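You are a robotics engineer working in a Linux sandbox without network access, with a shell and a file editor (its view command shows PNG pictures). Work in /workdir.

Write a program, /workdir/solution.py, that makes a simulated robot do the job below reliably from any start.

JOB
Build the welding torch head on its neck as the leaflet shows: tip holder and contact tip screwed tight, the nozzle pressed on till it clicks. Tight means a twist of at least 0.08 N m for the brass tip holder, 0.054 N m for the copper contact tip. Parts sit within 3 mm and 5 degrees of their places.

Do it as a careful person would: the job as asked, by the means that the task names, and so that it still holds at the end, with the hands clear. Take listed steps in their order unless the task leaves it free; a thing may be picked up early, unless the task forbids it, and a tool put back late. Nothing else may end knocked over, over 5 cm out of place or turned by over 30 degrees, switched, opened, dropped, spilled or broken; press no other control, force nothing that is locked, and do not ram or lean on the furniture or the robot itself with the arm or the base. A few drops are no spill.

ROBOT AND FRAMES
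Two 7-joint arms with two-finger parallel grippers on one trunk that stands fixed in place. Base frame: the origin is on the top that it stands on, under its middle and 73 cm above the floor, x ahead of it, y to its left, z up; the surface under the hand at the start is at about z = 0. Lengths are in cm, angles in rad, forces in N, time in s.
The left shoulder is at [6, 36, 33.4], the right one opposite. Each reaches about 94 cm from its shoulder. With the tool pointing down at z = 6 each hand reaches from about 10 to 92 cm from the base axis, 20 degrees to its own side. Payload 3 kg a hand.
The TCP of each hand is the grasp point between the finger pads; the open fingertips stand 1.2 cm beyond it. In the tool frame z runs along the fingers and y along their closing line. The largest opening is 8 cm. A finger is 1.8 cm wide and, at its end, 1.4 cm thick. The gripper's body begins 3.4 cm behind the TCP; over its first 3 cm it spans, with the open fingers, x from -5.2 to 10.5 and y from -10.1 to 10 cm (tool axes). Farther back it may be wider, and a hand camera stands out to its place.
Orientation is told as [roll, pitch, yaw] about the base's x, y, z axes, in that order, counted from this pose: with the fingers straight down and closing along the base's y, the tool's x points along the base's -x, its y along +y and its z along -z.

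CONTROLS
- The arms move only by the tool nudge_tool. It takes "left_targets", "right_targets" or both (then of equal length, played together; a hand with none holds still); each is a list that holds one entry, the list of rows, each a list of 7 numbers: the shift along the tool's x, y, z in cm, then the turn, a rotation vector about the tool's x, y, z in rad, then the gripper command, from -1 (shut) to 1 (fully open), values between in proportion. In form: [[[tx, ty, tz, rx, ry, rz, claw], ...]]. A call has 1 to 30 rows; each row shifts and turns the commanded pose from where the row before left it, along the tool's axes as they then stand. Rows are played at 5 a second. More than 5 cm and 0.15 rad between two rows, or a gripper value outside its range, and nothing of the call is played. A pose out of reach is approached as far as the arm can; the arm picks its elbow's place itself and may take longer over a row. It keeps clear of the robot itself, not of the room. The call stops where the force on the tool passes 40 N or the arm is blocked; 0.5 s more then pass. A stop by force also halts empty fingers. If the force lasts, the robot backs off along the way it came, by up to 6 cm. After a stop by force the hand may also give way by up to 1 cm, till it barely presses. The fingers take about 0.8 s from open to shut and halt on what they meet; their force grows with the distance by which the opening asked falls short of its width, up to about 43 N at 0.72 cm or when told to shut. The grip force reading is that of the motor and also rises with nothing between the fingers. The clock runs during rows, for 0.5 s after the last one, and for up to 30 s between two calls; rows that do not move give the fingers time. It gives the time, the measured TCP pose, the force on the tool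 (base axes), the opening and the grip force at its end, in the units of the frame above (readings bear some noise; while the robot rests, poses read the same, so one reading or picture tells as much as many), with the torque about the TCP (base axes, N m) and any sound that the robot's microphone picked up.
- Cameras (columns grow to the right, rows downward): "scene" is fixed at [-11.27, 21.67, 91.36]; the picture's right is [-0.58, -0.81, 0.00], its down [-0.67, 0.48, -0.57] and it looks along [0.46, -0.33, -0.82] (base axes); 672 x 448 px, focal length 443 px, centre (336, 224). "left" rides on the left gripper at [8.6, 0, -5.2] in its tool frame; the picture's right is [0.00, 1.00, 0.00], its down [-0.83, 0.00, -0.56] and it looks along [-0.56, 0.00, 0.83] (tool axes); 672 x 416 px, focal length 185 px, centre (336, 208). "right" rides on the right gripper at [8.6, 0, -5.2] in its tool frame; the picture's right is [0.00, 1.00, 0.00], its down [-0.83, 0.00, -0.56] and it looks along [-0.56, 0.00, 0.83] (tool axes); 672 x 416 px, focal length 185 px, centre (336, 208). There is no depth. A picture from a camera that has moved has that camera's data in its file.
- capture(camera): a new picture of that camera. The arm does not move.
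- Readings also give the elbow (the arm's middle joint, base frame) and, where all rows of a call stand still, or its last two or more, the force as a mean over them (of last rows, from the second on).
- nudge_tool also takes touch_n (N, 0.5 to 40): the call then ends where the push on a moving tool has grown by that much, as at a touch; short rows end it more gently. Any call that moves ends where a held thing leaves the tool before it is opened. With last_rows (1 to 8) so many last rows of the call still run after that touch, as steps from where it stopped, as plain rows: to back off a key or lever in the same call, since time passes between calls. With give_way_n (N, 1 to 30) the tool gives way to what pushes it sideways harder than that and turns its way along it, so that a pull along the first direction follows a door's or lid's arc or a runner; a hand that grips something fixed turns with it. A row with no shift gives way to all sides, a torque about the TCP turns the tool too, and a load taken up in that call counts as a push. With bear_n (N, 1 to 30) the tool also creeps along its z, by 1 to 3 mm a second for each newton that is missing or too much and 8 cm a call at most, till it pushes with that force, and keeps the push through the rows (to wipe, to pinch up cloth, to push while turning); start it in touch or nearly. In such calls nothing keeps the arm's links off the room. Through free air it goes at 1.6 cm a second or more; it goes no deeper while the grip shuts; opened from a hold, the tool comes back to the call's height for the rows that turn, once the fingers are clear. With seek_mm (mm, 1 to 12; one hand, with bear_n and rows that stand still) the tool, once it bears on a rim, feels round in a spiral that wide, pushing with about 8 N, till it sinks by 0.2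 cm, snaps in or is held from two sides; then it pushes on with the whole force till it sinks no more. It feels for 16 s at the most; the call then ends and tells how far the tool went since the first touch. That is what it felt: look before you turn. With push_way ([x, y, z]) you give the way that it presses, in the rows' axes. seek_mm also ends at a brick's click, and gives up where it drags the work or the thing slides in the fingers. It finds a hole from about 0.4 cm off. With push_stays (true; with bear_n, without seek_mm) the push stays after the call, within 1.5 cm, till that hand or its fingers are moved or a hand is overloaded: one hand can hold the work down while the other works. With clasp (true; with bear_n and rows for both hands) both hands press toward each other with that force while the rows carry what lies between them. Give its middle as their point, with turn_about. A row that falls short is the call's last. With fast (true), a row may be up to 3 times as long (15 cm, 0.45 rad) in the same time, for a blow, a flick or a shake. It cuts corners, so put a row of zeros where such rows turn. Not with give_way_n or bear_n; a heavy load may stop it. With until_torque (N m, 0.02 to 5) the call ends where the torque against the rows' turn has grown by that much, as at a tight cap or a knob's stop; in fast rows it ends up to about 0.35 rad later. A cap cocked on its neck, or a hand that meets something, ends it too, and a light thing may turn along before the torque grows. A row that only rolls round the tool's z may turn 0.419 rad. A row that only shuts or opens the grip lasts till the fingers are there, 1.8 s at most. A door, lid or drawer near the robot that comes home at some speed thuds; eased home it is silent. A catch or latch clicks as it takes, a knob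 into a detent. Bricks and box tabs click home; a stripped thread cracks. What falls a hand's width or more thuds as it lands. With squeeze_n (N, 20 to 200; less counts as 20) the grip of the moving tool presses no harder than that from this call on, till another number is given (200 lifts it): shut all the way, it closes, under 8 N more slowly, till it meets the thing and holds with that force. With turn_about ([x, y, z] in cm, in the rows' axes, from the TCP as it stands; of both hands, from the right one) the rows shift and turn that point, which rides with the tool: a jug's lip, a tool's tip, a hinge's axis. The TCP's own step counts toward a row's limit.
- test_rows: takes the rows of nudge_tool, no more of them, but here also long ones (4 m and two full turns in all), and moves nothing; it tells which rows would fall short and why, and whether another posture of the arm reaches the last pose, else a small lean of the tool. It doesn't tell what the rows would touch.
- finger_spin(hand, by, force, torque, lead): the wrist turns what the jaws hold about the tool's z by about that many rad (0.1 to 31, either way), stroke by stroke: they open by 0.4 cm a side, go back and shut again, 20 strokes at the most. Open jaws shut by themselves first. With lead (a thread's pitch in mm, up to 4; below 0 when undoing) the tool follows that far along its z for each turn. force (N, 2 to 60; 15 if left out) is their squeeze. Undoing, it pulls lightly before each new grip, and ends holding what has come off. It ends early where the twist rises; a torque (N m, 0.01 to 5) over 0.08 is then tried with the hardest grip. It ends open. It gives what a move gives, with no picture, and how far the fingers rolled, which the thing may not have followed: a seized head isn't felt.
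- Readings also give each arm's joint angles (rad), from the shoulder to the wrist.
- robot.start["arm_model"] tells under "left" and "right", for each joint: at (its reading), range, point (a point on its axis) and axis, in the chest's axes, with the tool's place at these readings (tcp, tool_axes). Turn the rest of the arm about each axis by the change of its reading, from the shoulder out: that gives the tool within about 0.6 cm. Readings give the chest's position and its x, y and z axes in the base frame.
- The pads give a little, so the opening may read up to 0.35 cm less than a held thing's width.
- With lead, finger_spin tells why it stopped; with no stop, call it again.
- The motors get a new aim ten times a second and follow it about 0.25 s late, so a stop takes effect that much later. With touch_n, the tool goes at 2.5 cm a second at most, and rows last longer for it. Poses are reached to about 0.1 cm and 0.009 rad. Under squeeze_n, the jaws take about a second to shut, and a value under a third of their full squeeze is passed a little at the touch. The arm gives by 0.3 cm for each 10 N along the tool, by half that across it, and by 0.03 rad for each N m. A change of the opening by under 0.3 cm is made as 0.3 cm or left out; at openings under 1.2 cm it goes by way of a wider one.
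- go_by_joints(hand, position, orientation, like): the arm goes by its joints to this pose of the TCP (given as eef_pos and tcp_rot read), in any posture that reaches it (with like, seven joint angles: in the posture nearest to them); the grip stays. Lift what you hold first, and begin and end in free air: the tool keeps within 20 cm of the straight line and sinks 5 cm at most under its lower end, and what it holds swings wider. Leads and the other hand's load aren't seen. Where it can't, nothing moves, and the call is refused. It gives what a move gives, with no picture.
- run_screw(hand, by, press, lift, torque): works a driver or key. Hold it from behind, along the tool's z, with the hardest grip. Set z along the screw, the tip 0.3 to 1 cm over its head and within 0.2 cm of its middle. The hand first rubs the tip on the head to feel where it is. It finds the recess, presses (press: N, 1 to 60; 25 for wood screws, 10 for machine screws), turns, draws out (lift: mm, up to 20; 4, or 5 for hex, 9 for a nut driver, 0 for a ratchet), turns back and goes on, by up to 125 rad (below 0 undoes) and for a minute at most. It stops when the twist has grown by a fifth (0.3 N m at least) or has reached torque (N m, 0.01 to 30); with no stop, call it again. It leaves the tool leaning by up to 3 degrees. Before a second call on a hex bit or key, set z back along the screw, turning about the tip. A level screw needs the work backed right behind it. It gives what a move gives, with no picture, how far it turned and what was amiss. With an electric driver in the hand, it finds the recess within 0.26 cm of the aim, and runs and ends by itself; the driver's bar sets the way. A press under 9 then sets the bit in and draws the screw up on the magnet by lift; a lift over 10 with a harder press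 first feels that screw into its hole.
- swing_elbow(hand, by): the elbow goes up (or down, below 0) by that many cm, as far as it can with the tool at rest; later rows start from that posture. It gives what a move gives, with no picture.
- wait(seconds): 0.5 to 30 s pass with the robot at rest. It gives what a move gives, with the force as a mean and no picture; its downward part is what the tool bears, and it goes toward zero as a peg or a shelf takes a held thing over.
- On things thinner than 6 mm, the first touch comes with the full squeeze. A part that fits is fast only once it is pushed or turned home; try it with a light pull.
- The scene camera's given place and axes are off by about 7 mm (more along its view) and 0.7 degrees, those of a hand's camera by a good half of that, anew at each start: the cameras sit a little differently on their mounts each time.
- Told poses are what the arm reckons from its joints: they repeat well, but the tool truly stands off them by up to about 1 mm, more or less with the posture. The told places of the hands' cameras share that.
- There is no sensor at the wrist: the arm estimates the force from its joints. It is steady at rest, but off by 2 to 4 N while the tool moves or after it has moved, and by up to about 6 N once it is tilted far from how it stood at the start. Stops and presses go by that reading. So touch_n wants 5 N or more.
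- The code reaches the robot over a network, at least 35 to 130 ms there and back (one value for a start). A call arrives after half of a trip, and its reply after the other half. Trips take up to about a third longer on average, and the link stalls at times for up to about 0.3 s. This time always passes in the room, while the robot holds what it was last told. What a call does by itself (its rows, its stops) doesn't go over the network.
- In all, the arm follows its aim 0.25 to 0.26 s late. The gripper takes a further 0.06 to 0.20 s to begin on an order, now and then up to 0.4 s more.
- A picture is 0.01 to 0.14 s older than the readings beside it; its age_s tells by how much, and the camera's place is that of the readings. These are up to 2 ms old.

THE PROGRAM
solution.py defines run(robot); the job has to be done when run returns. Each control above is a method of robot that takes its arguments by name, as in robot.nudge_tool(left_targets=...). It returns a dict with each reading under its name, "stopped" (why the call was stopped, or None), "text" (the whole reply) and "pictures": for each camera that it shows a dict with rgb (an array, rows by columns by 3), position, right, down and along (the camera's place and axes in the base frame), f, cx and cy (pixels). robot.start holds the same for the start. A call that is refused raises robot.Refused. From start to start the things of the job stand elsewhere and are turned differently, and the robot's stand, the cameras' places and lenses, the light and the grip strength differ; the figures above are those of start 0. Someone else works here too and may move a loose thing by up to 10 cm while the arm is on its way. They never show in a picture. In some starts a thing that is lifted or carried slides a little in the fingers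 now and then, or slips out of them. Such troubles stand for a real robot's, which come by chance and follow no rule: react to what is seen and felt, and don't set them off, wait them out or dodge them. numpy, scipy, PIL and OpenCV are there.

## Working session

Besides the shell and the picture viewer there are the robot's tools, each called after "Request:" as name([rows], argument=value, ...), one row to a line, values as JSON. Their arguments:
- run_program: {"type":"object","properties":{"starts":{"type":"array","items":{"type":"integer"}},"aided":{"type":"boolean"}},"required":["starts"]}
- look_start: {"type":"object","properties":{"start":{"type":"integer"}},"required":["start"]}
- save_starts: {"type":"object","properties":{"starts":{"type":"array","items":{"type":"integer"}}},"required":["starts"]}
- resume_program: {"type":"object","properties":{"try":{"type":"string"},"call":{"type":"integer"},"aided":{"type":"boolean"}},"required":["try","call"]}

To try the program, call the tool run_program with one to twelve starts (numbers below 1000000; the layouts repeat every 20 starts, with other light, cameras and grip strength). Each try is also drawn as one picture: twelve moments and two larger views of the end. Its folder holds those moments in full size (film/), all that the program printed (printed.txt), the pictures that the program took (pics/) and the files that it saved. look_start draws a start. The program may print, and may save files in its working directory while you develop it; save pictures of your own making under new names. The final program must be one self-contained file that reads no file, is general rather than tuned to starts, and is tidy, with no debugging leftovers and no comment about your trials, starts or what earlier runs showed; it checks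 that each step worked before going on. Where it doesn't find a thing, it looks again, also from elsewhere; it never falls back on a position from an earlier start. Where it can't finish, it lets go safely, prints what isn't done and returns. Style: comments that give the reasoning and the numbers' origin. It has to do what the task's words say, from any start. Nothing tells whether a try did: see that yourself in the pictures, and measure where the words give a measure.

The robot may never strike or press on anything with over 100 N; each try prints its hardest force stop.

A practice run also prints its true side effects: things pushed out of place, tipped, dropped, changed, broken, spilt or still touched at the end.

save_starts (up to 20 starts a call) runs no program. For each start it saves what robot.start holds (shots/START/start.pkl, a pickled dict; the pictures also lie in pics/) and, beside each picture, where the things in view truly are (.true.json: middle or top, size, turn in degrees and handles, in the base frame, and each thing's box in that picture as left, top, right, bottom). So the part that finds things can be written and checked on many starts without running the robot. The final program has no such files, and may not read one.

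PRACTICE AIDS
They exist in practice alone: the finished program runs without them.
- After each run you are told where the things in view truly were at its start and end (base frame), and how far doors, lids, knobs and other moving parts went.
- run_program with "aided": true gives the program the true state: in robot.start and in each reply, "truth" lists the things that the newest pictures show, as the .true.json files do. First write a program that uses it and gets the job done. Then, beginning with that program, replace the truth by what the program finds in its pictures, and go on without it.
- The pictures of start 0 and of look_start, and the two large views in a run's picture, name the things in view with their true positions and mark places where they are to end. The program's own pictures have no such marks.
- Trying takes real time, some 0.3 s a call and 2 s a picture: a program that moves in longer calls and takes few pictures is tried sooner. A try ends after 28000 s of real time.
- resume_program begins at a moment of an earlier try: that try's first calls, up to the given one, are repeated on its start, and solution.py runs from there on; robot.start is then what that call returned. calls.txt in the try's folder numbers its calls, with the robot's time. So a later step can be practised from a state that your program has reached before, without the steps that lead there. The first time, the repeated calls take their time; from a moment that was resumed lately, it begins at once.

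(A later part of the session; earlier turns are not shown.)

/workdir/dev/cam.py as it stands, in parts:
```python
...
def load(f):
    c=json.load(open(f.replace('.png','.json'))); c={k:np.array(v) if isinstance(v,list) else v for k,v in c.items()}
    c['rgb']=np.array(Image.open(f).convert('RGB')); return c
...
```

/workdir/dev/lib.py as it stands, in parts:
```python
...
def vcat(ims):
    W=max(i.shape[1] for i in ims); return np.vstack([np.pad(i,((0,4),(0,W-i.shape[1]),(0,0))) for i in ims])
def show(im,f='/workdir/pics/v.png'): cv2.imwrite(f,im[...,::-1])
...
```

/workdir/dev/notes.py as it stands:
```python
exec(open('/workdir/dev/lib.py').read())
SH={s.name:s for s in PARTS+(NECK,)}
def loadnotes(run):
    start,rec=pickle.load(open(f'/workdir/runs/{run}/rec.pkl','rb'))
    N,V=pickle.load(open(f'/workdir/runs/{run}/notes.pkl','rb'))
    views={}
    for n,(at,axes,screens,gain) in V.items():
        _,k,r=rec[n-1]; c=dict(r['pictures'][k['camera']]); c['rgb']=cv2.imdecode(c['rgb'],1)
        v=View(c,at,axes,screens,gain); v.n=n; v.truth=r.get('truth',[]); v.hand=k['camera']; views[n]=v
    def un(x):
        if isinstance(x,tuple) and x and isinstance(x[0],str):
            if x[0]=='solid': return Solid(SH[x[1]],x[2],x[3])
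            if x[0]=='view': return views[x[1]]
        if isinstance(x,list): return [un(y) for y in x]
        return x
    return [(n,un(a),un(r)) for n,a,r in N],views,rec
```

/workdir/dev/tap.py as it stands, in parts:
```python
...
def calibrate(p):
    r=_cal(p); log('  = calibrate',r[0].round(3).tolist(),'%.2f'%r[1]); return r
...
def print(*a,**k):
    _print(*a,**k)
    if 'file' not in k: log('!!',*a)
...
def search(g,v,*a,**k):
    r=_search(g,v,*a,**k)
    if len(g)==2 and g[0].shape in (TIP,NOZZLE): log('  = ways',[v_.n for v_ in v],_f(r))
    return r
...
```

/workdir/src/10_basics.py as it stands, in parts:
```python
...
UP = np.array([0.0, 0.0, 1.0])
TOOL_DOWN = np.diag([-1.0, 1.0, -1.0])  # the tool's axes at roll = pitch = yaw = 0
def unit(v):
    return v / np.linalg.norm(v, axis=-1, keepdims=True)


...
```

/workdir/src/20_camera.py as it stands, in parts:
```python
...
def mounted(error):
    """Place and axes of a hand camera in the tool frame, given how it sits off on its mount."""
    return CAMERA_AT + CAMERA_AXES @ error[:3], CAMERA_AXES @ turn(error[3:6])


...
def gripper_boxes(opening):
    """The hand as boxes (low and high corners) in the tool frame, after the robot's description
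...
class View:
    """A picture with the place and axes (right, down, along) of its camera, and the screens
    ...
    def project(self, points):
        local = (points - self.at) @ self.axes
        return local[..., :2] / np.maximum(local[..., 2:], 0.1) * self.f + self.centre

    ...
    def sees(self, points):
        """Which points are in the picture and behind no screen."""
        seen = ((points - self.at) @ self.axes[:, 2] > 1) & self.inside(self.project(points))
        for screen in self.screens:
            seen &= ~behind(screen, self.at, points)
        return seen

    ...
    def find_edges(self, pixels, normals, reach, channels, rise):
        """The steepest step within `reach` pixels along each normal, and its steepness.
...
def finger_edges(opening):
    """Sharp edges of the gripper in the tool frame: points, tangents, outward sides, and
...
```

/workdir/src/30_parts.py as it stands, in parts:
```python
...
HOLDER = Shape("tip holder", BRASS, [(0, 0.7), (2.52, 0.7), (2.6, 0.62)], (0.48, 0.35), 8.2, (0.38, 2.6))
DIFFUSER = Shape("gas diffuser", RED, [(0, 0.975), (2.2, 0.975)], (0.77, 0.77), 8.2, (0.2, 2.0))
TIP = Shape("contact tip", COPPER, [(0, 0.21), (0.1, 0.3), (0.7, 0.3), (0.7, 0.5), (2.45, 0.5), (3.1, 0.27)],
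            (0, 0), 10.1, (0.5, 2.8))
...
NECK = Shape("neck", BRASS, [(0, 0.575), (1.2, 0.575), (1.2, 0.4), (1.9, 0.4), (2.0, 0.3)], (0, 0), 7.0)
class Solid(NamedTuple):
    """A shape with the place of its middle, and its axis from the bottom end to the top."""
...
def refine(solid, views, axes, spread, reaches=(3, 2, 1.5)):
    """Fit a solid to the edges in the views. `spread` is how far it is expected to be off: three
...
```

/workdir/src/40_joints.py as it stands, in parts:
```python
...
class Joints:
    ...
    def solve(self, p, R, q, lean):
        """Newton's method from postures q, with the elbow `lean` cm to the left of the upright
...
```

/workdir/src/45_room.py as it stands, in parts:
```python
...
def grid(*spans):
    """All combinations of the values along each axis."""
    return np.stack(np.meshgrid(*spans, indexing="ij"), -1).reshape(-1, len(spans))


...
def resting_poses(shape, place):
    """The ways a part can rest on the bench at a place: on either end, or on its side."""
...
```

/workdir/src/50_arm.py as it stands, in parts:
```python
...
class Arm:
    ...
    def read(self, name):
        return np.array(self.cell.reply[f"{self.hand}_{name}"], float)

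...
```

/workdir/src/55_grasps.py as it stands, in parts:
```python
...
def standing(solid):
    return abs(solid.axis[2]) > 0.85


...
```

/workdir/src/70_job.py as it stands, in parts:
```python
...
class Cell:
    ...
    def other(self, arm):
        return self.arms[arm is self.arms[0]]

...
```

View /workdir/pics/v.png

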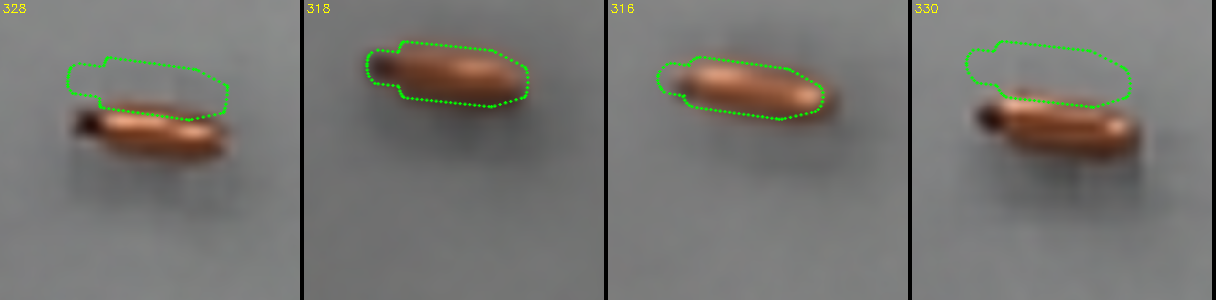

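```bash
cd /workdir && grep -h '= calibrate' runs/047_*/log.txt runs/046_*/log.txt | cut -c1-100; cat > /tmp/b.py <<'E'
exec(open('/workdir/dev/notes.py').read())
for run in sorted(glob.glob('/workdir/runs/047*')+glob.glob('/workdir/runs/046*')):
    run=run.split('/')[-1]
    N,V,rec=loadnotes(run)
    first=[V[n] for n in sorted(V)][:6]
    print(run)
    for v in first:
        o=[]
        for sh in (HOLDER,TIP,DIFFUSER):
            t=[t for t in v.truth if t['name'].endswith(sh.name.split()[-1]) and t['name'].split()[-1]!='rack']
            if not t: continue
            t=t[0]; P=np.array(t['centre'],float)
            if not v.sees(P): continue
            g=resting_poses(sh,P*[1,1,0]); g=[x for x in g if standing(x)==(t['tilt']<45 or t['tilt']>135)]
            s,so=search(g,[v],grid(*[np.arange(-1.5,1.51,.1)]*2,[0.]))[0]
            o.append('%s %.2f %5.1f %5.1f'%(sh.name[:3],s,*(so.at-P)[:2]))
        print('  ',v.hand[0],*o,sep=' | ')
E
python3 /tmp/b.py
```

```text
  = calibrate [0.407, 0.27, -0.534, -0.001, -0.004, -0.001] 0.96
  = calibrate [-0.304, 0.012, -0.235, -0.008, -0.004, 0.002] 0.97
  = calibrate [0.083, -0.026, 0.223, 0.018, -0.005, -0.005] 0.97
  = calibrate [-0.829, 0.641, 0.408, 0.032, -0.005, 0.0] 0.92
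  = calibrate [-0.057, 0.229, 0.147, 0.008, -0.005, -0.003] 0.99
  = calibrate [-0.11, -0.153, 0.147, -0.001, 0.002, 0.001] 1.00
  = calibrate [0.176, 0.007, -0.052, 0.007, -0.003, -0.002] 1.00
  = calibrate [0.384, -0.13, -0.7, -0.001, -0.006, 0.002] 1.00
  = calibrate [0.091, 0.059, 0.025, -0.0, -0.004, -0.005] 0.99
  = calibrate [0.015, 0.188, 0.074, 0.004, 0.007, -0.002] 1.00
  = calibrate [0.468, -0.251, -0.472, 0.001, 0.005, 0.001] 1.00
  = calibrate [-0.066, -0.162, 0.088, 0.005, -0.01, -0.006] 1.00
  = calibrate [0.363, 0.161, 0.432, 0.008, -0.005, 0.001] 0.95
  = calibrate [0.158, 0.05, 0.04, 0.004, -0.01, 0.002] 0.95
  = calibrate [0.057, 0.018, -0.183, 0.0, 0.002, -0.005] 0.97
  = calibrate [0.065, -0.422, 0.413, 0.012, 0.005, 0.004] 0.95
  = calibrate [0.081, -0.156, 0.108, 0.012, -0.002, -0.007] 0.97
  = calibrate [-0.332, 0.178, 0.077, -0.004, -0.001, -0.005] 0.95
  = calibrate [0.324, -0.025, -0.29, 0.002, 0.003, -0.006] 0.97
  = calibrate [0.084, -0.049, 0.018, 0.008, -0.002, -0.0] 0.96
  = calibrate [-0.154, -0.189, 0.214, 0.005, 0.002, -0.005] 0.97
  = calibrate [0.279, 0.178, 0.242, 0.006, 0.009, 0.001] 1.00
  = calibrate [-0.121, 0.437, 0.319, 0.007, 0.008, -0.005] 0.95
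  = calibrate [0.357, 0.158, 0.954, 0.022, -0.003, -0.003] 0.95
  = calibrate [0.004, 0.195, -0.112, 0.002, 0.002, -0.001] 0.99
  = calibrate [0.362, 0.027, -0.309, -0.006, -0.002, 0.001] 0.98
  = calibrate [0.138, 0.445, 0.566, 0.014, 0.004, -0.007] 0.98
  = calibrate [-0.56, -0.073, -0.879, -0.003, 0.003, 0.006] 1.00
046_start101
   | l | tip 0.76  -0.4   0.1 | con 0.78  -0.4   0.0 | gas 0.78  -0.4  -0.1
   | l | tip 0.76  -0.3  -0.1 | con 0.78  -0.4   0.0 | gas 0.76  -0.4  -0.1
   | l | tip 0.77  -0.3  -0.1 | gas 0.78  -0.3  -0.2
   | r | tip 0.73   0.0   0.0 | con 0.75   0.0   0.0 | gas 0.78   0.0  -0.1
   | r | tip 0.74  -0.1  -0.1 | con 0.76  -0.1   0.0 | gas 0.77  -0.2   0.0
   | r | tip 0.75  -0.1  -0.2 | gas 0.76  -0.1  -0.1
046_start104
   | l | tip 0.75  -0.1   0.1 | gas 0.78   0.0  -0.1
   | l | tip 0.79  -0.1   0.1 | con 0.74  -0.1   0.0 | gas 0.78   0.0   0.0
   | l | con 0.72   0.0   0.0 | gas 0.78   0.0   0.1
   | r | tip 0.76  -0.3   0.0 | con 0.75  -0.2   0.1 | gas 0.77  -0.1   0.1
   | r | tip 0.78  -0.2   0.0 | con 0.74  -0.1   0.0 | gas 0.78  -0.2   0.1
   | r | con 0.77   0.1   0.1 | gas 0.78  -0.1   0.1
046_start105
   | l | tip 0.79  -0.3   0.0 | con 0.74  -0.4   0.0 | gas 0.78  -0.4  -0.1
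   | l | tip 0.77  -0.3   0.0 | con 0.74  -0.6   0.0 | gas 0.77  -0.4   0.0
   | l | tip 0.77  -0.2   0.0 | con 0.70  -0.1   0.0 | gas 0.78  -0.3   0.0
   | r | tip 0.77  -0.2   0.0 | con 0.73  -0.3   0.0 | gas 0.78  -0.2   0.0
   | r | tip 0.79  -0.2   0.0 | con 0.75  -0.4   0.0 | gas 0.76  -0.2   0.0
   | r | tip 0.80  -0.2   0.0 | con 0.73  -0.1   0.0 | gas 0.76  -0.3  -0.1
046_start108
   | l | tip 0.75  -0.2   0.0 | con 0.75  -0.3   0.1 | gas 0.79  -0.2   0.1
   | l | tip 0.75  -0.2   0.0 | con 0.73  -0.3  -0.1 | gas 0.78  -0.2   0.0
   | l | gas 0.79  -0.1   0.1
   | r | con 0.74  -0.5  -0.2 | gas 0.76  -0.4  -0.1
   | r | tip 0.72  -0.5  -0.1 | con 0.73  -0.8  -0.2 | gas 0.75  -0.5  -0.2
   | r | tip 0.71  -0.4  -0.1 | con 0.69  -1.2  -0.1 | gas 0.78  -0.4  -0.1
046_start111
   | l | con 0.78  -0.3   0.0 | gas 0.79  -0.2   0.0
   | l | tip 0.74  -0.1   0.1 | con 0.77  -0.2   0.0 | gas 0.79  -0.1   0.0
   | l | tip 0.75   0.0   0.2 | con 0.77  -0.2   0.2 | gas 0.79  -0.2   0.1
   | r | tip 0.77   0.0  -0.1 | con 0.76  -0.1  -0.1
   | r | tip 0.73   0.0   0.0 | con 0.78  -0.1  -0.1 | gas 0.78   0.0  -0.1
   | r | tip 0.75   0.1   0.0 | con 0.79   0.0   0.1 | gas 0.79   0.0   0.0
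046_start119
   | l | con 0.74  -0.6   0.1 | gas 0.79  -0.5  -0.1
   | l | tip 0.76  -0.3   0.0 | con 0.76  -0.4   0.0 | gas 0.77  -0.4   0.1
   | l | tip 0.73  -0.2  -0.1 | con 0.77  -0.3   0.1 | gas 0.79  -0.3   0.0
   | r | tip 0.77   0.2   0.0 | con 0.68   0.2  -0.1 | gas 0.80   0.1   0.0
   | r | tip 0.75   0.1   0.0 | con 0.71  -0.1   0.3 | gas 0.76   0.1   0.1
   | r | tip 0.73   0.2   0.0 | con 0.74   0.1   0.1 | gas 0.77   0.1   0.0
047_start107
   | l | tip 0.74   0.1   0.0 | con 0.76   0.0   0.0 | gas 0.76   0.1   0.0
   | l | tip 0.77   0.0   0.0 | con 0.76  -0.1   0.1 | gas 0.74   0.1   0.0
   | l | tip 0.77   0.1   0.0 | con 0.78   0.0   0.1 | gas 0.78   0.1   0.1
   | r | tip 0.72   0.0   0.0 | gas 0.77   0.0   0.0
   | r | tip 0.76   0.0   0.0 | con 0.74  -0.1   0.0 | gas 0.73   0.0   0.0
   | r | tip 0.73   0.0   0.0 | con 0.74  -0.1   0.0 | gas 0.79   0.0   0.0
047_start113
   | l | tip 0.74  -0.3   0.0 | con 0.72  -0.4   0.1 | gas 0.79  -0.3   0.0
   | l | tip 0.78  -0.5   0.1 | con 0.76  -0.5   0.1 | gas 0.76  -0.4   0.0
   | l | tip 0.77  -0.4   0.0 | gas 0.71  -0.4   0.0
   | r | tip 0.72  -1.0   0.0 | con 0.78  -1.1  -0.2 | gas 0.77  -0.9  -0.1
   | r | tip 0.77  -1.3   0.2 | con 0.74  -1.5  -0.2 | gas 0.74  -1.3   0.3
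   | r | tip 0.76  -1.1   0.3 | gas 0.34  -1.0   0.3
047_start114
   | l | con 0.74  -0.3   0.0 | gas 0.78  -0.1  -0.1
   | l | tip 0.75  -0.1   0.0 | con 0.78  -0.3  -0.1 | gas 0.79  -0.2  -0.1
   | l | tip 0.77   0.0   0.1 | con 0.79  -0.1  -0.1 | gas 0.78   0.0  -0.1
   | r | tip 0.79  -0.4   0.1 | con 0.74  -0.3   0.0 | gas 0.79  -0.3   0.0
   | r | tip 0.73  -0.4   0.0 | con 0.75  -0.5  -0.1 | gas 0.76  -0.4   0.0
   | r | tip 0.75  -0.4  -0.1 | con 0.73  -0.3  -0.1 | gas 0.79  -0.3  -0.1
047_start116
   | l | tip 0.75  -0.3   0.0 | con 0.70  -0.1   0.0 | gas 0.79  -0.3   0.1
   | l | tip 0.77  -0.2   0.0 | con 0.73   0.0  -0.1 | gas 0.78  -0.2   0.0
   | l | tip 0.78  -0.3   0.2 | con 0.76  -0.1   0.0 | gas 0.79  -0.2   0.1
   | r | con 0.72   0.0  -0.1 | gas 0.72   0.0   0.0
   | r | tip 0.76   0.0  -0.1 | con 0.72   0.1  -0.1 | gas 0.75   0.0   0.1
   | r | tip 0.72   0.0   0.0 | con 0.75   0.1  -0.1 | gas 0.76   0.1   0.0
047_start117
   | l | tip 0.74   0.0   0.1 | con 0.77  -0.1   0.1 | gas 0.78  -0.1   0.1
   | l | tip 0.76  -0.1   0.1 | con 0.75  -0.3   0.3 | gas 0.77  -0.1   0.1
   | l | tip 0.74   0.0   0.1 | con 0.75   0.0   0.0 | gas 0.78   0.0   0.1
   | r | tip 0.74   0.0   0.0 | con 0.74  -0.2   0.1 | gas 0.79  -0.1   0.0
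   | r | tip 0.77   0.0   0.0 | con 0.76  -0.2   0.2 | gas 0.78  -0.1   0.0
   | r | tip 0.73   0.1   0.1 | con 0.80   0.0   0.1 | gas 0.78   0.1   0.1
047_start118
   | l | tip 0.77   0.0   0.1 | con 0.75   0.0   0.1 | gas 0.76  -0.1   0.0
   | l | tip 0.76   0.0   0.0 | con 0.73   0.1   0.1 | gas 0.78   0.0   0.0
   | l | tip 0.76   0.2   0.0 | con 0.77   0.1   0.0 | gas 0.79   0.1   0.0
   | r | tip 0.65   0.0  -0.1 | con 0.73   0.0  -0.1 | gas 0.79  -0.1  -0.2
   | r | tip 0.72   0.0  -0.1 | con 0.71   0.1   0.0 | gas 0.76   0.0  -0.2
   | r | tip 0.69  -0.1   0.0 | con 0.75   0.1   0.1 | gas 0.77   0.0  -0.1
047_start121
   | l | tip 0.75  -0.4   0.1 | con 0.77  -0.4   0.1 | gas 0.79  -0.3   0.0
   | l | tip 0.75  -0.4   0.0 | con 0.76  -0.6   0.2 | gas 0.77  -0.5   0.0
   | l | tip 0.76  -0.3  -0.1 | gas 0.77  -0.3  -0.1
   | r | tip 0.73  -0.2  -0.1 | con 0.76  -0.1   0.0 | gas 0.78  -0.1  -0.1
   | r | tip 0.75  -0.1  -0.1 | con 0.78  -0.2   0.1 | gas 0.78  -0.2   0.0
   | r | tip 0.76   0.0  -0.1 | gas 0.79  -0.1   0.0
047_start124
   | l | tip 0.76  -0.1   0.0 | con 0.73   0.0   0.0 | gas 0.79  -0.1  -0.1
   | l | tip 0.81  -0.1   0.0 | con 0.74   0.0   0.0 | gas 0.79  -0.1   0.0
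   | l | con 0.73   0.0   0.0 | gas 0.80   0.0   0.1
   | r | tip 0.74  -0.8   0.1 | con 0.74  -0.9   0.1 | gas 0.77  -0.6   0.1
   | r | tip 0.77  -0.8  -0.1 | con 0.72  -0.6   0.1 | gas 0.76  -0.8   0.3
   | r | con 0.75  -0.5   0.0 | gas 0.77  -0.6   0.4
```

```bash
cd /workdir && cat > /tmp/cal.py <<'E'
exec(open('/workdir/dev/notes.py').read())
def calpics(run):
    start,rec=pickle.load(open(f'/workdir/runs/{run}/rec.pkl','rb')); last=start; L={'left':[],'right':[]}
    for i,(n,k,r) in enumerate(rec):
        if isinstance(r,tuple) or n=='test_rows': continue
        if n=='capture':
            h=k['camera']; c=dict(r['pictures'][h]); c['rgb']=cv2.imdecode(c['rgb'],1); c['n']=i+1; c['truth']=r.get('truth',[])
            c['tool']=(np.array(last[h+'_eef_pos']),Rotation.from_euler('xyz',last[h+'_tcp_rot']).as_matrix()@TOOL_DOWN); c['open']=last[h+'_opening']
            L[h].append(c)
        else: last=r
    return L
E
cat > /tmp/a.py <<'E'
exec(open('/tmp/cal.py').read())
out=[]
for run,h in (('047_start113','right'),('047_start124','right'),('047_start107','right')):
    L=calpics(run)[h][:4]
    P=[(c,c['open']) for c in L]
    e,q=calibrate(P); print(e,q,L[0]['f'])
    c=L[1]; v=View(c,*mounted(e))
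    S=4; im=cv2.resize(c['rgb'],None,fx=S,fy=S,interpolation=cv2.INTER_CUBIC)
    pts=finger_edges(c['open'])[0]
    for u in v.project(pts)*S-.5: cv2.circle(im,(int(u[0]),int(u[1])),1,(255,0,0),-1)
    out.append(im[190*S:416*S,150*S:522*S][::1])
show(cv2.resize(vcat(out),None,fx=.75,fy=.75,interpolation=cv2.INTER_AREA))
E
python3 /tmp/a.py
```

```text
[-0.829  0.641  0.408  0.032 -0.005  0.   ] 0.9208333333333333 185.2
[ 0.065 -0.422  0.413  0.012  0.005  0.004] 0.95 185.2
[-0.304  0.012 -0.235 -0.008 -0.004  0.002] 0.975 185.2
```

View /workdir/pics/v.png

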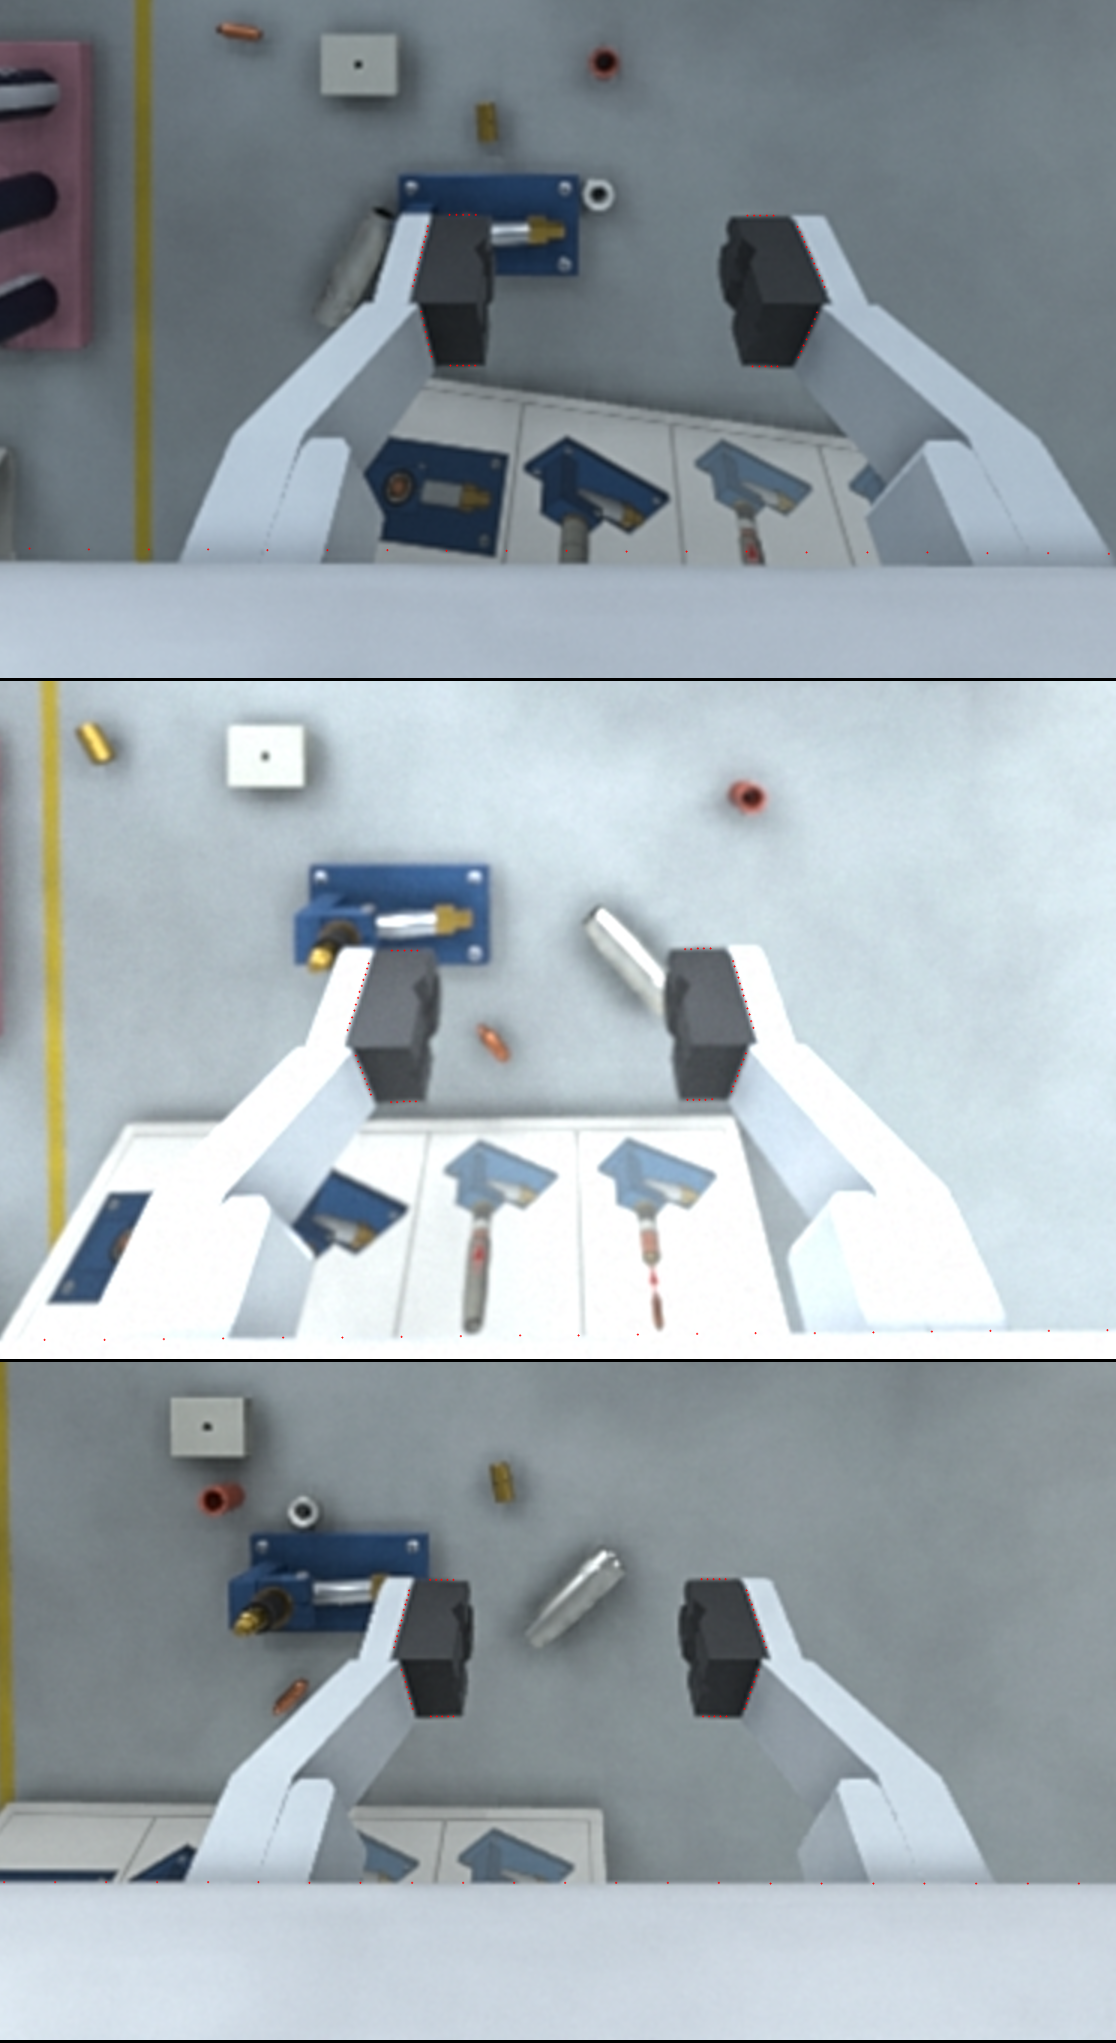

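```bash
cd /workdir && nproc && ls runs/*/rec.pkl | wc -l && ls runs/*/notes.pkl | sed 's/runs.//; s/.notes.pkl//' | tr '\n' ' '
```

```text
2
63
027_start10 028_start10 028_start3 029_start10 030_start10 031_start12 031_start3 032_start0 032_start21 032_start3 032_start9 033_start0 034_start0 035_start0 036_start0 037_start0 038_start21 039_start0 040_start9 041_start21 042_start21 043_start0 043_start3 043_start9 044_start102 044_start105 044_start106 044_start110 044_start115 044_start119 045_start119 046_start101 046_start104 046_start105 046_start108 046_start111 046_start119 047_start107 047_start113 047_start114 047_start116 047_start117 047_start118 047_start121 047_start124 
```

```bash
cd /workdir && cat > /tmp/ds.py <<'E'
exec(open('/tmp/cal.py').read())
D=[];seen=set()
for f in sorted(glob.glob('/workdir/runs/*/rec.pkl'))[::-1]:
    run=f.split('/')[-2]; s=run.split('start')[1]
    if s in seen or int(run[:3])<27: continue
    L=calpics(run)
    if len(L['left'])<10 or len(L['right'])<10 or not L['left'][4]['truth']: continue
    if not (abs(L['left'][0]['open']-1.2)<.3): continue
    seen.add(s)
    for h in L:
        C=L[h]; e,q=calibrate([(c,c['open']) for c in C[:4]])
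        gain=128/np.median(C[3]['rgb'][100:260,150:520].reshape(-1,3),0)
        def view(c):
            p,R=c['tool']; a,A=mounted(e); return View(c,p+R@a,R@A,[(p,R,gripper_boxes(c['open'])[:5])],gain)
        far=[];near=[]
        for c in C[4:7]:
            v=view(c)
            for sh in (HOLDER,TIP,DIFFUSER):
                t=[t for t in c['truth'] if t['name'].endswith(sh.name.split()[-1])]
                if not t: continue
                t=t[0]; P=np.array(t['centre'],float)
                if not v.sees(P): continue
                g=resting_poses(sh,P*[1,1,0]); g=[x for x in g if standing(x)==(t['tilt']<45 or t['tilt']>135)]
                sc,so=search(g,[v],grid(*[np.arange(-1.5,1.51,.1)]*2,[0.]))[0]
                so=refine(so,[v],np.eye(3),[.2,.2,1e-3,1e-3,1e-3,.1])[0]
                if sc>.6: far.append((c['tool'],v.project(so.at),np.r_[P[:2],so.at[2]]))
        nk=[c for c in C[7:] if abs(c['tool'][0][2]-13)<.2 and c['open']>7.5][:3]
        if len(nk)==3:
            P=np.r_[np.round(nk[0]['tool'][0][:2]),8.0]
            for c in nk:
                v=view(c); st=np.linspace(-.6,.6,13)
                sc,so=search([Solid(NECK,P,UP)],[v],grid(st,st,[0.]))[0]
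                so=refine(so,[v],np.eye(3),[.2,.2,1e-3,1e-3,1e-3,1e-3])[0]
                near.append((c['tool'],v.project(so.at),P))
        D.append(dict(run=run,h=h,pics=[({k:c[k] for k in('rgb','f','cx','cy')},c['open']) for c in C[:4]],far=far,near=near,e=e))
pickle.dump(D,open('/tmp/calds.pkl','wb')); print(len(D),sorted(seen))
E
time python3 /tmp/ds.py
cat > /tmp/ev.py <<'E'
exec(open('/workdir/dev/lib.py').read())
D=pickle.load(open('/tmp/calds.pkl','rb'))
def errs(d,e,kind):
    o=[]
    for (p,R),u,P in d[kind]:
        a,A=mounted(e); at=p+R@a; c=d['pics'][0][0]; ray=R@A@np.r_[(u-[c['cx'],c['cy']])/c['f'],1]
        o.append((at+ray*(P[2]-at[2])/ray[2]-P)[:2])
    return np.array(o)
def tri(d,e):
    M=np.zeros((3,3));b=np.zeros(3)
    for (p,R),u,P in d['near']:
        a,A=mounted(e); at=p+R@a; c=d['pics'][0][0]; ray=unit(R@A@np.r_[(u-[c['cx'],c['cy']])/c['f'],1])
        Q=np.eye(3)-np.outer(ray,ray); M+=Q; b+=Q@at
    return np.linalg.solve(M,b)-P
def evaluate(cal,name,verbose=False):
    E=[cal(d['pics']) for d in D]; Q=np.array([q for e,q in E]); E=np.array([e for e,q in E])
    F=np.array([errs(d,e,'far').mean(0) for d,e in zip(D,E)]); N=np.array([tri(d,e) for d,e in zip(D,E) if d['near']])
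    print(name,'far mean',F.mean(0),'sd',F.std(0),'max',np.abs(F).max(0),'| neck mean',N.mean(0),'sd',N.std(0),'max',np.abs(N).max(0),'| share min %.2f'%Q.min())
    print('   e mean',E.mean(0),'sd',E.std(0))
    if verbose:
        for d,e,q,f in zip(D,E,Q,F): print(d['run'],d['h'][0],e,round(q,2),f,tri(d,e) if d['near'] else '')
    return E
E
cat > /tmp/a.py <<'E'
exec(open('/tmp/ev.py').read())
evaluate(calibrate,'now')
E
time python3 /tmp/a.py
```

```text
48 ['0', '10', '101', '102', '104', '105', '106', '107', '108', '110', '111', '113', '114', '115', '116', '117', '118', '119', '12', '121', '124', '21', '3', '9']
now far mean [-0.157  0.   ] sd [0.226 0.07 ] max [1.185 0.185] | neck mean [ 0.017  0.003 -0.034] sd [0.094 0.028 0.062] max [0.627 0.065 0.303] | share min 0.92
   e mean [ 0.037  0.033 -0.011  0.004 -0.    -0.001] sd [0.278 0.214 0.383 0.007 0.004 0.004]
real	1m41.006s
user	1m39.743s
sys	0m1.083s

real	0m44.536s
user	0m44.315s
sys	0m0.404s
```

```bash
cd /workdir && cat > /tmp/a.py <<'E'
exec(open('/tmp/ev.py').read())
def mk(px,rot=0.004,body=1.0,reaches=(6,4,2.5,2),bodybias=None):
  def calibrate(pictures):
    picture, opening = max(pictures, key=lambda pair: pair[1])
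    view = View(picture, *mounted(np.zeros(6)))
    greys = [other["rgb"].mean(2) for other, width in pictures if width > opening - 0.2]
    dark = np.all([grey < 0.55 * np.median(grey[240:350]) for grey in greys], 0).astype(np.float32)
    pads = np.array([[0.0, side * (opening / 2 + 0.4), 0.25] for side in (-1, 1)])
    cover = cv2.blur(dark, (21, 43))
    seen = []
    for u, v in view.project(pads).astype(int):
        window = cover[v - 20:v + 21, u - 20:u + 21]
        seen.append(np.argwhere(window >= 0.98 * window.max()).mean(0)[::-1] + [u - 19.5, v - 19.5])
    shift = least_squares(lambda e: (View(picture, *mounted(np.r_[e, 0, 0, 0])).project(pads) - seen).ravel(), np.zeros(3)).x
    spread=np.array([.4]*3+[rot]*3+[.3]+[bodybias or 1e-3])
    e = np.r_[shift, 0, 0, 0, 0, 0]/spread
    for reach in reaches:
        found = []
        for picture, opening in pictures:
            points, tangents, outward, pad = finger_edges(opening)
            view = View(picture, *mounted(e*spread))
            pixels, normals = view.normals(points, tangents, outward)
            edges, steep = view.find_edges(pixels, normals, reach, lambda rgb: rgb.mean(2), lambda slope: np.where(pad[:, None], slope, np.abs(slope)))
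            keep = steep > 3
            found.append((view, points[keep], edges[keep], normals[keep], pad[keep]))
        def misses(e):
            o=[]
            for v, p, edge, n, pad in found:
                v.at,v.axes=mounted(e*spread); o.append(np.sum((v.project(p) - edge) * n, 1) + (e*spread)[6] * pad+(e*spread)[7]*~pad)
            return np.concatenate(o)
        pad=np.concatenate([f[4] for f in found])
        for _ in range(5):
            miss=misses(e); J=np.column_stack([(misses(e+1e-3*d)-miss)/1e-3 for d in np.eye(8)])
            trust=np.where(pad,1,body)/px**2/(1+(miss/(0.15*reach))**2)
            e=e-np.linalg.solve(J.T*trust@J+np.eye(8),J.T*trust@miss+e)
    return (e*spread)[:6], np.sum(np.abs(misses(e)[pad])<.6)/(len(pictures)*60)
  return calibrate
for px in (.5,1,2,4): evaluate(mk(px),'px %g'%px)
evaluate(mk(1,body=0),'nobody')
evaluate(mk(1,bodybias=.5),'bodybias')
evaluate(mk(1,rot=1e-5),'norot')
E
time python3 /tmp/a.py
```

```text
px 0.5 far mean [-0.127 -0.003] sd [0.153 0.07 ] max [0.61  0.207] | neck mean [ 0.017  0.003 -0.029] sd [0.095 0.028 0.07 ] max [0.633 0.065 0.39 ] | share min 0.90
   e mean [ 0.038  0.024 -0.01   0.003 -0.    -0.001] sd [0.277 0.206 0.383 0.005 0.004 0.004]
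px 1 far mean [-0.09  -0.004] sd [0.111 0.077] max [0.407 0.243] | neck mean [ 0.017  0.003 -0.022] sd [0.095 0.028 0.077] max [0.632 0.066 0.462] | share min 0.87
   e mean [ 0.039  0.013 -0.007  0.002 -0.001 -0.001] sd [0.278 0.203 0.385 0.003 0.003 0.003]
px 2 far mean [-0.057  0.003] sd [0.121 0.091] max [0.421 0.226] | neck mean [ 0.017  0.003 -0.012] sd [0.095 0.028 0.077] max [0.631 0.066 0.464] | share min 0.88
   e mean [ 0.039  0.007  0.     0.001 -0.    -0.001] sd [0.277 0.205 0.389 0.001 0.002 0.003]
px 4 far mean [-0.029  0.01 ] sd [0.137 0.134] max [0.414 0.41 ] | neck mean [ 0.016  0.004 -0.003] sd [0.095 0.029 0.077] max [0.629 0.064 0.462] | share min 0.73
   e mean [ 0.038  0.005  0.011  0.    -0.    -0.   ] sd [0.277 0.204 0.387 0.    0.001 0.001]
nobody far mean [-0.031  0.   ] sd [0.131 0.084] max [0.415 0.219] | neck mean [ 0.016  0.003 -0.011] sd [0.095 0.028 0.077] max [0.631 0.066 0.464] | share min 0.93
   e mean [ 0.038 -0.002  0.008  0.    -0.    -0.001] sd [0.277 0.207 0.398 0.    0.002 0.003]
bodybias far mean [-0.067 -0.001] sd [0.114 0.07 ] max [0.41  0.179] | neck mean [ 0.017  0.003 -0.017] sd [0.095 0.028 0.077] max [0.632 0.066 0.464] | share min 0.93
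   e mean [ 0.039  0.007 -0.001  0.001 -0.    -0.001] sd [0.277 0.204 0.392 0.002 0.003 0.003]
norot far mean [-0.027  0.018] sd [0.139 0.164] max [0.407 0.476] | neck mean [ 0.017  0.005 -0.009] sd [0.094 0.031 0.078] max [0.626 0.069 0.466] | share min 0.72
   e mean [ 0.038 -0.003  0.005  0.    -0.    -0.   ] sd [0.282 0.209 0.392 0.    0.    0.   ]
real	0m43.737s
user	0m38.049s
sys	0m5.840s
```

```bash
cd /workdir && sed -i '/^for px in/,$d' /tmp/a.py && cat >> /tmp/a.py <<'E'
for d in D:
    if d['near'] and abs(tri(d,d['e'])[0])>.3: print(d['run'],d['h'],tri(d,d['e']),d['near'][0][2],d['near'][0][0][0]); d['near']=[]
evaluate(calibrate,'now')
evaluate(mk(.5,body=0),'nobody .5')
evaluate(mk(1,bodybias=.5),'bodybias')
evaluate(mk(.7,bodybias=.5,body=.3),'bodybias .7')
evaluate(mk(1,body=0),'nobody 1',True)
E
time python3 /tmp/a.py | cut -c1-220
```

```text
047_start113 right [0.627 0.041 0.303] [31.  2.  8.] [31.34  1.88 12.96]
now far mean [-0.157  0.   ] sd [0.226 0.07 ] max [1.185 0.185] | neck mean [ 0.003  0.002 -0.041] sd [0.028 0.028 0.038] max [0.098 0.065 0.165] | share min 0.92
   e mean [ 0.037  0.033 -0.011  0.004 -0.    -0.001] sd [0.278 0.214 0.383 0.007 0.004 0.004]
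nobody .5 far mean [-0.036 -0.002] sd [0.121 0.064] max [0.407 0.153] | neck mean [ 0.003  0.002 -0.023] sd [0.028 0.028 0.03 ] max [0.098 0.066 0.107] | share min 0.93
   e mean [ 0.038 -0.002  0.005  0.    -0.    -0.001] sd [0.277 0.207 0.398 0.001 0.004 0.004]
bodybias far mean [-0.067 -0.001] sd [0.114 0.07 ] max [0.41  0.179] | neck mean [ 0.003  0.002 -0.028] sd [0.029 0.028 0.03 ] max [0.098 0.066 0.129] | share min 0.93
   e mean [ 0.039  0.007 -0.001  0.001 -0.    -0.001] sd [0.277 0.204 0.392 0.002 0.003 0.003]
bodybias .7 far mean [-0.067 -0.   ] sd [0.111 0.066] max [0.404 0.157] | neck mean [ 0.003  0.002 -0.029] sd [0.028 0.028 0.03 ] max [0.098 0.066 0.129] | share min 0.93
   e mean [ 0.038  0.007 -0.     0.001 -0.    -0.001] sd [0.277 0.204 0.393 0.002 0.003 0.004]
nobody 1 far mean [-0.031  0.   ] sd [0.131 0.084] max [0.415 0.219] | neck mean [ 0.003  0.002 -0.021] sd [0.028 0.028 0.031] max [0.098 0.066 0.111] | share min 0.93
   e mean [ 0.038 -0.002  0.008  0.    -0.    -0.001] sd [0.277 0.207 0.398 0.    0.002 0.003]
047_start124 l [ 0.078  0.019 -0.175  0.     0.001 -0.003] 0.97 [-0.022 -0.018] 
047_start124 r [ 0.089 -0.529  0.459  0.     0.003  0.004] 0.96 [-0.291  0.052] [-0.006  0.024 -0.111]
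047_start121 l [ 0.33   0.082  0.461 -0.    -0.002  0.   ] 0.95 [-0.113  0.073] [ 0.009  0.007 -0.079]
047_start121 r [ 0.087  0.015  0.067  0.    -0.004  0.   ] 0.95 [-0.043  0.105] [ 0.023 -0.029 -0.041]
047_start118 l [ 0.496 -0.257 -0.461  0.     0.002  0.001] 1.0 [ 0.074 -0.014] [-0.012 -0.062 -0.056]
047_start118 r [-0.104 -0.206  0.112  0.    -0.006 -0.006] 1.0 [0.132 0.018] [ 0.047 -0.011 -0.007]
047_start117 l [ 0.087  0.059  0.024  0.    -0.003 -0.005] 0.99 [-0.081  0.124] [-0.009 -0.01  -0.034]
047_start117 r [ 0.058  0.158  0.092  0.     0.003 -0.001] 1.0 [ 0.147 -0.121] [ 0.013 -0.011  0.007]
047_start116 l [ 0.161 -0.053 -0.024  0.    -0.001 -0.001] 1.0 [0.028 0.073] [ 0.007  0.013 -0.031]
047_start116 r [ 0.333 -0.122 -0.703 -0.    -0.002  0.   ] 1.0 [0.031 0.072] [-0.019  0.015 -0.001]
047_start114 l [-0.079  0.154  0.183  0.    -0.003 -0.003] 1.0 [0.148 0.03 ] [-0.011 -0.002  0.005]
047_start114 r [-0.102 -0.136  0.148  0.     0.001  0.001] 1.0 [-0.415 -0.082] [-0.03  -0.011 -0.076]
047_start113 l [ 0.07  -0.185  0.287  0.001 -0.004 -0.005] 0.98 [0.151 0.093] [0.015 0.032 0.005]
047_start113 r [-0.842  0.346  0.521 -0.    -0.004 -0.001] 0.95 [-0.117 -0.014] 
047_start107 l [ 0.378  0.281 -0.533 -0.    -0.001 -0.002] 0.96 [0.018 0.087] [-0.011  0.029  0.   ]
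047_start107 r [-0.334  0.092 -0.259 -0.    -0.002  0.001] 0.98 [-0.245  0.04 ] [-0.     0.016 -0.053]
046_start119 l [ 0.17   0.322  0.612 -0.     0.002 -0.005] 0.98 [ 0.07  -0.081] [ 0.006 -0.052  0.02 ]
046_start119 r [-0.552 -0.037 -0.887 -0.     0.002  0.005] 1.0 [0.05  0.016] [ 0.002 -0.003 -0.   ]
046_start111 l [ 0.021  0.176 -0.102 -0.     0.001 -0.001] 0.99 [-0.077  0.   ] [-0.003  0.034 -0.011]
046_start111 r [ 0.342  0.082 -0.324 -0.    -0.001  0.001] 0.98 [-0.178  0.028] [-0.003  0.005 -0.028]
046_start108 l [-0.067  0.37   0.343  0.     0.003 -0.003] 0.95 [-0.134 -0.086] [0.009 0.017 0.027]
046_start108 r [ 0.347 -0.015  1.031  0.001 -0.002 -0.002] 0.95 [ 0.056 -0.079] [-0.022 -0.033 -0.007]
046_start105 l [-0.129 -0.234  0.244  0.    -0.    -0.003] 0.97 [-0.065 -0.04 ] [ 0.05   0.016 -0.022]
046_start105 r [0.326 0.123 0.269 0.    0.004 0.002] 1.0 [ 0.07  -0.219] [ 0.013 -0.051 -0.018]
046_start104 l [ 0.353 -0.04  -0.276 -0.     0.001 -0.004] 0.97 [ 0.041 -0.01 ] [ 0.006  0.023 -0.043]
046_start104 r [ 0.077 -0.121  0.05   0.001 -0.002 -0.001] 0.96 [0.167 0.066] [0.033 0.014 0.01 ]
046_start101 l [ 0.09  -0.26   0.153  0.001 -0.002 -0.006] 0.97 [-0.    -0.034] [-0.009  0.018 -0.034]
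046_start101 r [-0.326  0.216  0.067 -0.    -0.002 -0.004] 0.95 [-0.181 -0.061] [ 0.098 -0.034 -0.048]
044_start115 l [-0.238 -0.095  0.171  0.     0.003  0.003] 0.97 [0.039 0.006] [-0.028  0.023 -0.026]
044_start115 r [ 0.133  0.302 -0.893 -0.001  0.     0.004] 0.98 [-0.278  0.025] [-0.074 -0.044 -0.077]
044_start110 l [ 0.192  0.471  0.292 -0.    -0.002 -0.002] 0.99 [0.057 0.128] [-0.011  0.012 -0.005]
044_start110 r [ 0.257  0.012  0.231  0.001 -0.002  0.003] 1.0 [-0.09   0.026] [0.005 0.03  0.001]
044_start106 l [ 0.158 -0.21   0.055  0.     0.003  0.003] 0.93 [ 0.032 -0.133] [ 0.029  0.01  -0.057]
044_start106 r [-0.033 -0.38   0.904  0.001 -0.001 -0.002] 0.98 [ 0.062 -0.124] [ 0.014 -0.03  -0.011]
044_start102 l [ 0.124 -0.08  -0.478  0.001 -0.    -0.004] 1.0 [0.155 0.089] [-0.003  0.019  0.006]
044_start102 r [-0.305  0.286 -0.294 -0.    -0.004 -0.004] 0.99 [-0.037  0.07 ] [-0.029  0.004 -0.015]
043_start9 l [ 0.264 -0.281 -0.061  0.001  0.003  0.003] 0.97 [ 0.057 -0.059] [ 0.009 -0.002  0.021]
043_start9 r [ 0.617 -0.167 -0.26   0.     0.002  0.   ] 0.97 [-0.097 -0.096] [-0.012 -0.005 -0.028]
043_start3 l [-0.262 -0.055  0.1    0.     0.001  0.006] 1.0 [0.116 0.001] [-0.04  -0.03   0.036]
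043_start3 r [ 0.1    0.088  0.292 -0.    -0.     0.006] 1.0 [0.006 0.182] [0.072 0.066 0.022]
043_start0 l [ 0.037 -0.166  0.149  0.001 -0.    -0.003] 1.0 [-0.126  0.004] [ 0.017  0.011 -0.054]
043_start0 r [ 0.222  0.004 -0.349 -0.     0.001 -0.002] 0.98 [-0.074 -0.1  ] [-0.023  0.044  0.01 ]
032_start21 l [-0.019 -0.159 -0.449 -0.    -0.002 -0.007] 0.97 [-0.021 -0.034] [ 0.035 -0.005 -0.017]
032_start21 r [ 0.056  0.002 -0.363 -0.    -0.002 -0.002] 0.95 [-0.222  0.057] [-0.003 -0.003 -0.057]
031_start12 l [-0.192  0.083  0.25  -0.     0.004  0.004] 0.97 [-0.237 -0.202] [ 0.004 -0.011 -0.049]
031_start12 r [-0.6   -0.231 -0.026  0.    -0.001  0.   ] 0.97 [-0.012  0.043] [ 0.018 -0.018 -0.035]
028_start10 l [-0.008  0.054 -0.363 -0.    -0.002 -0.002] 0.97 [0.045 0.075] [-0.014  0.062 -0.016]
028_start10 r [-0.034  0.13   0.12   0.    -0.002 -0.005] 1.0 [-0.098  0.045] [-0.02   0.027  0.001]
real	1m30.665s
user	1m27.177s
sys	0m3.625s
```

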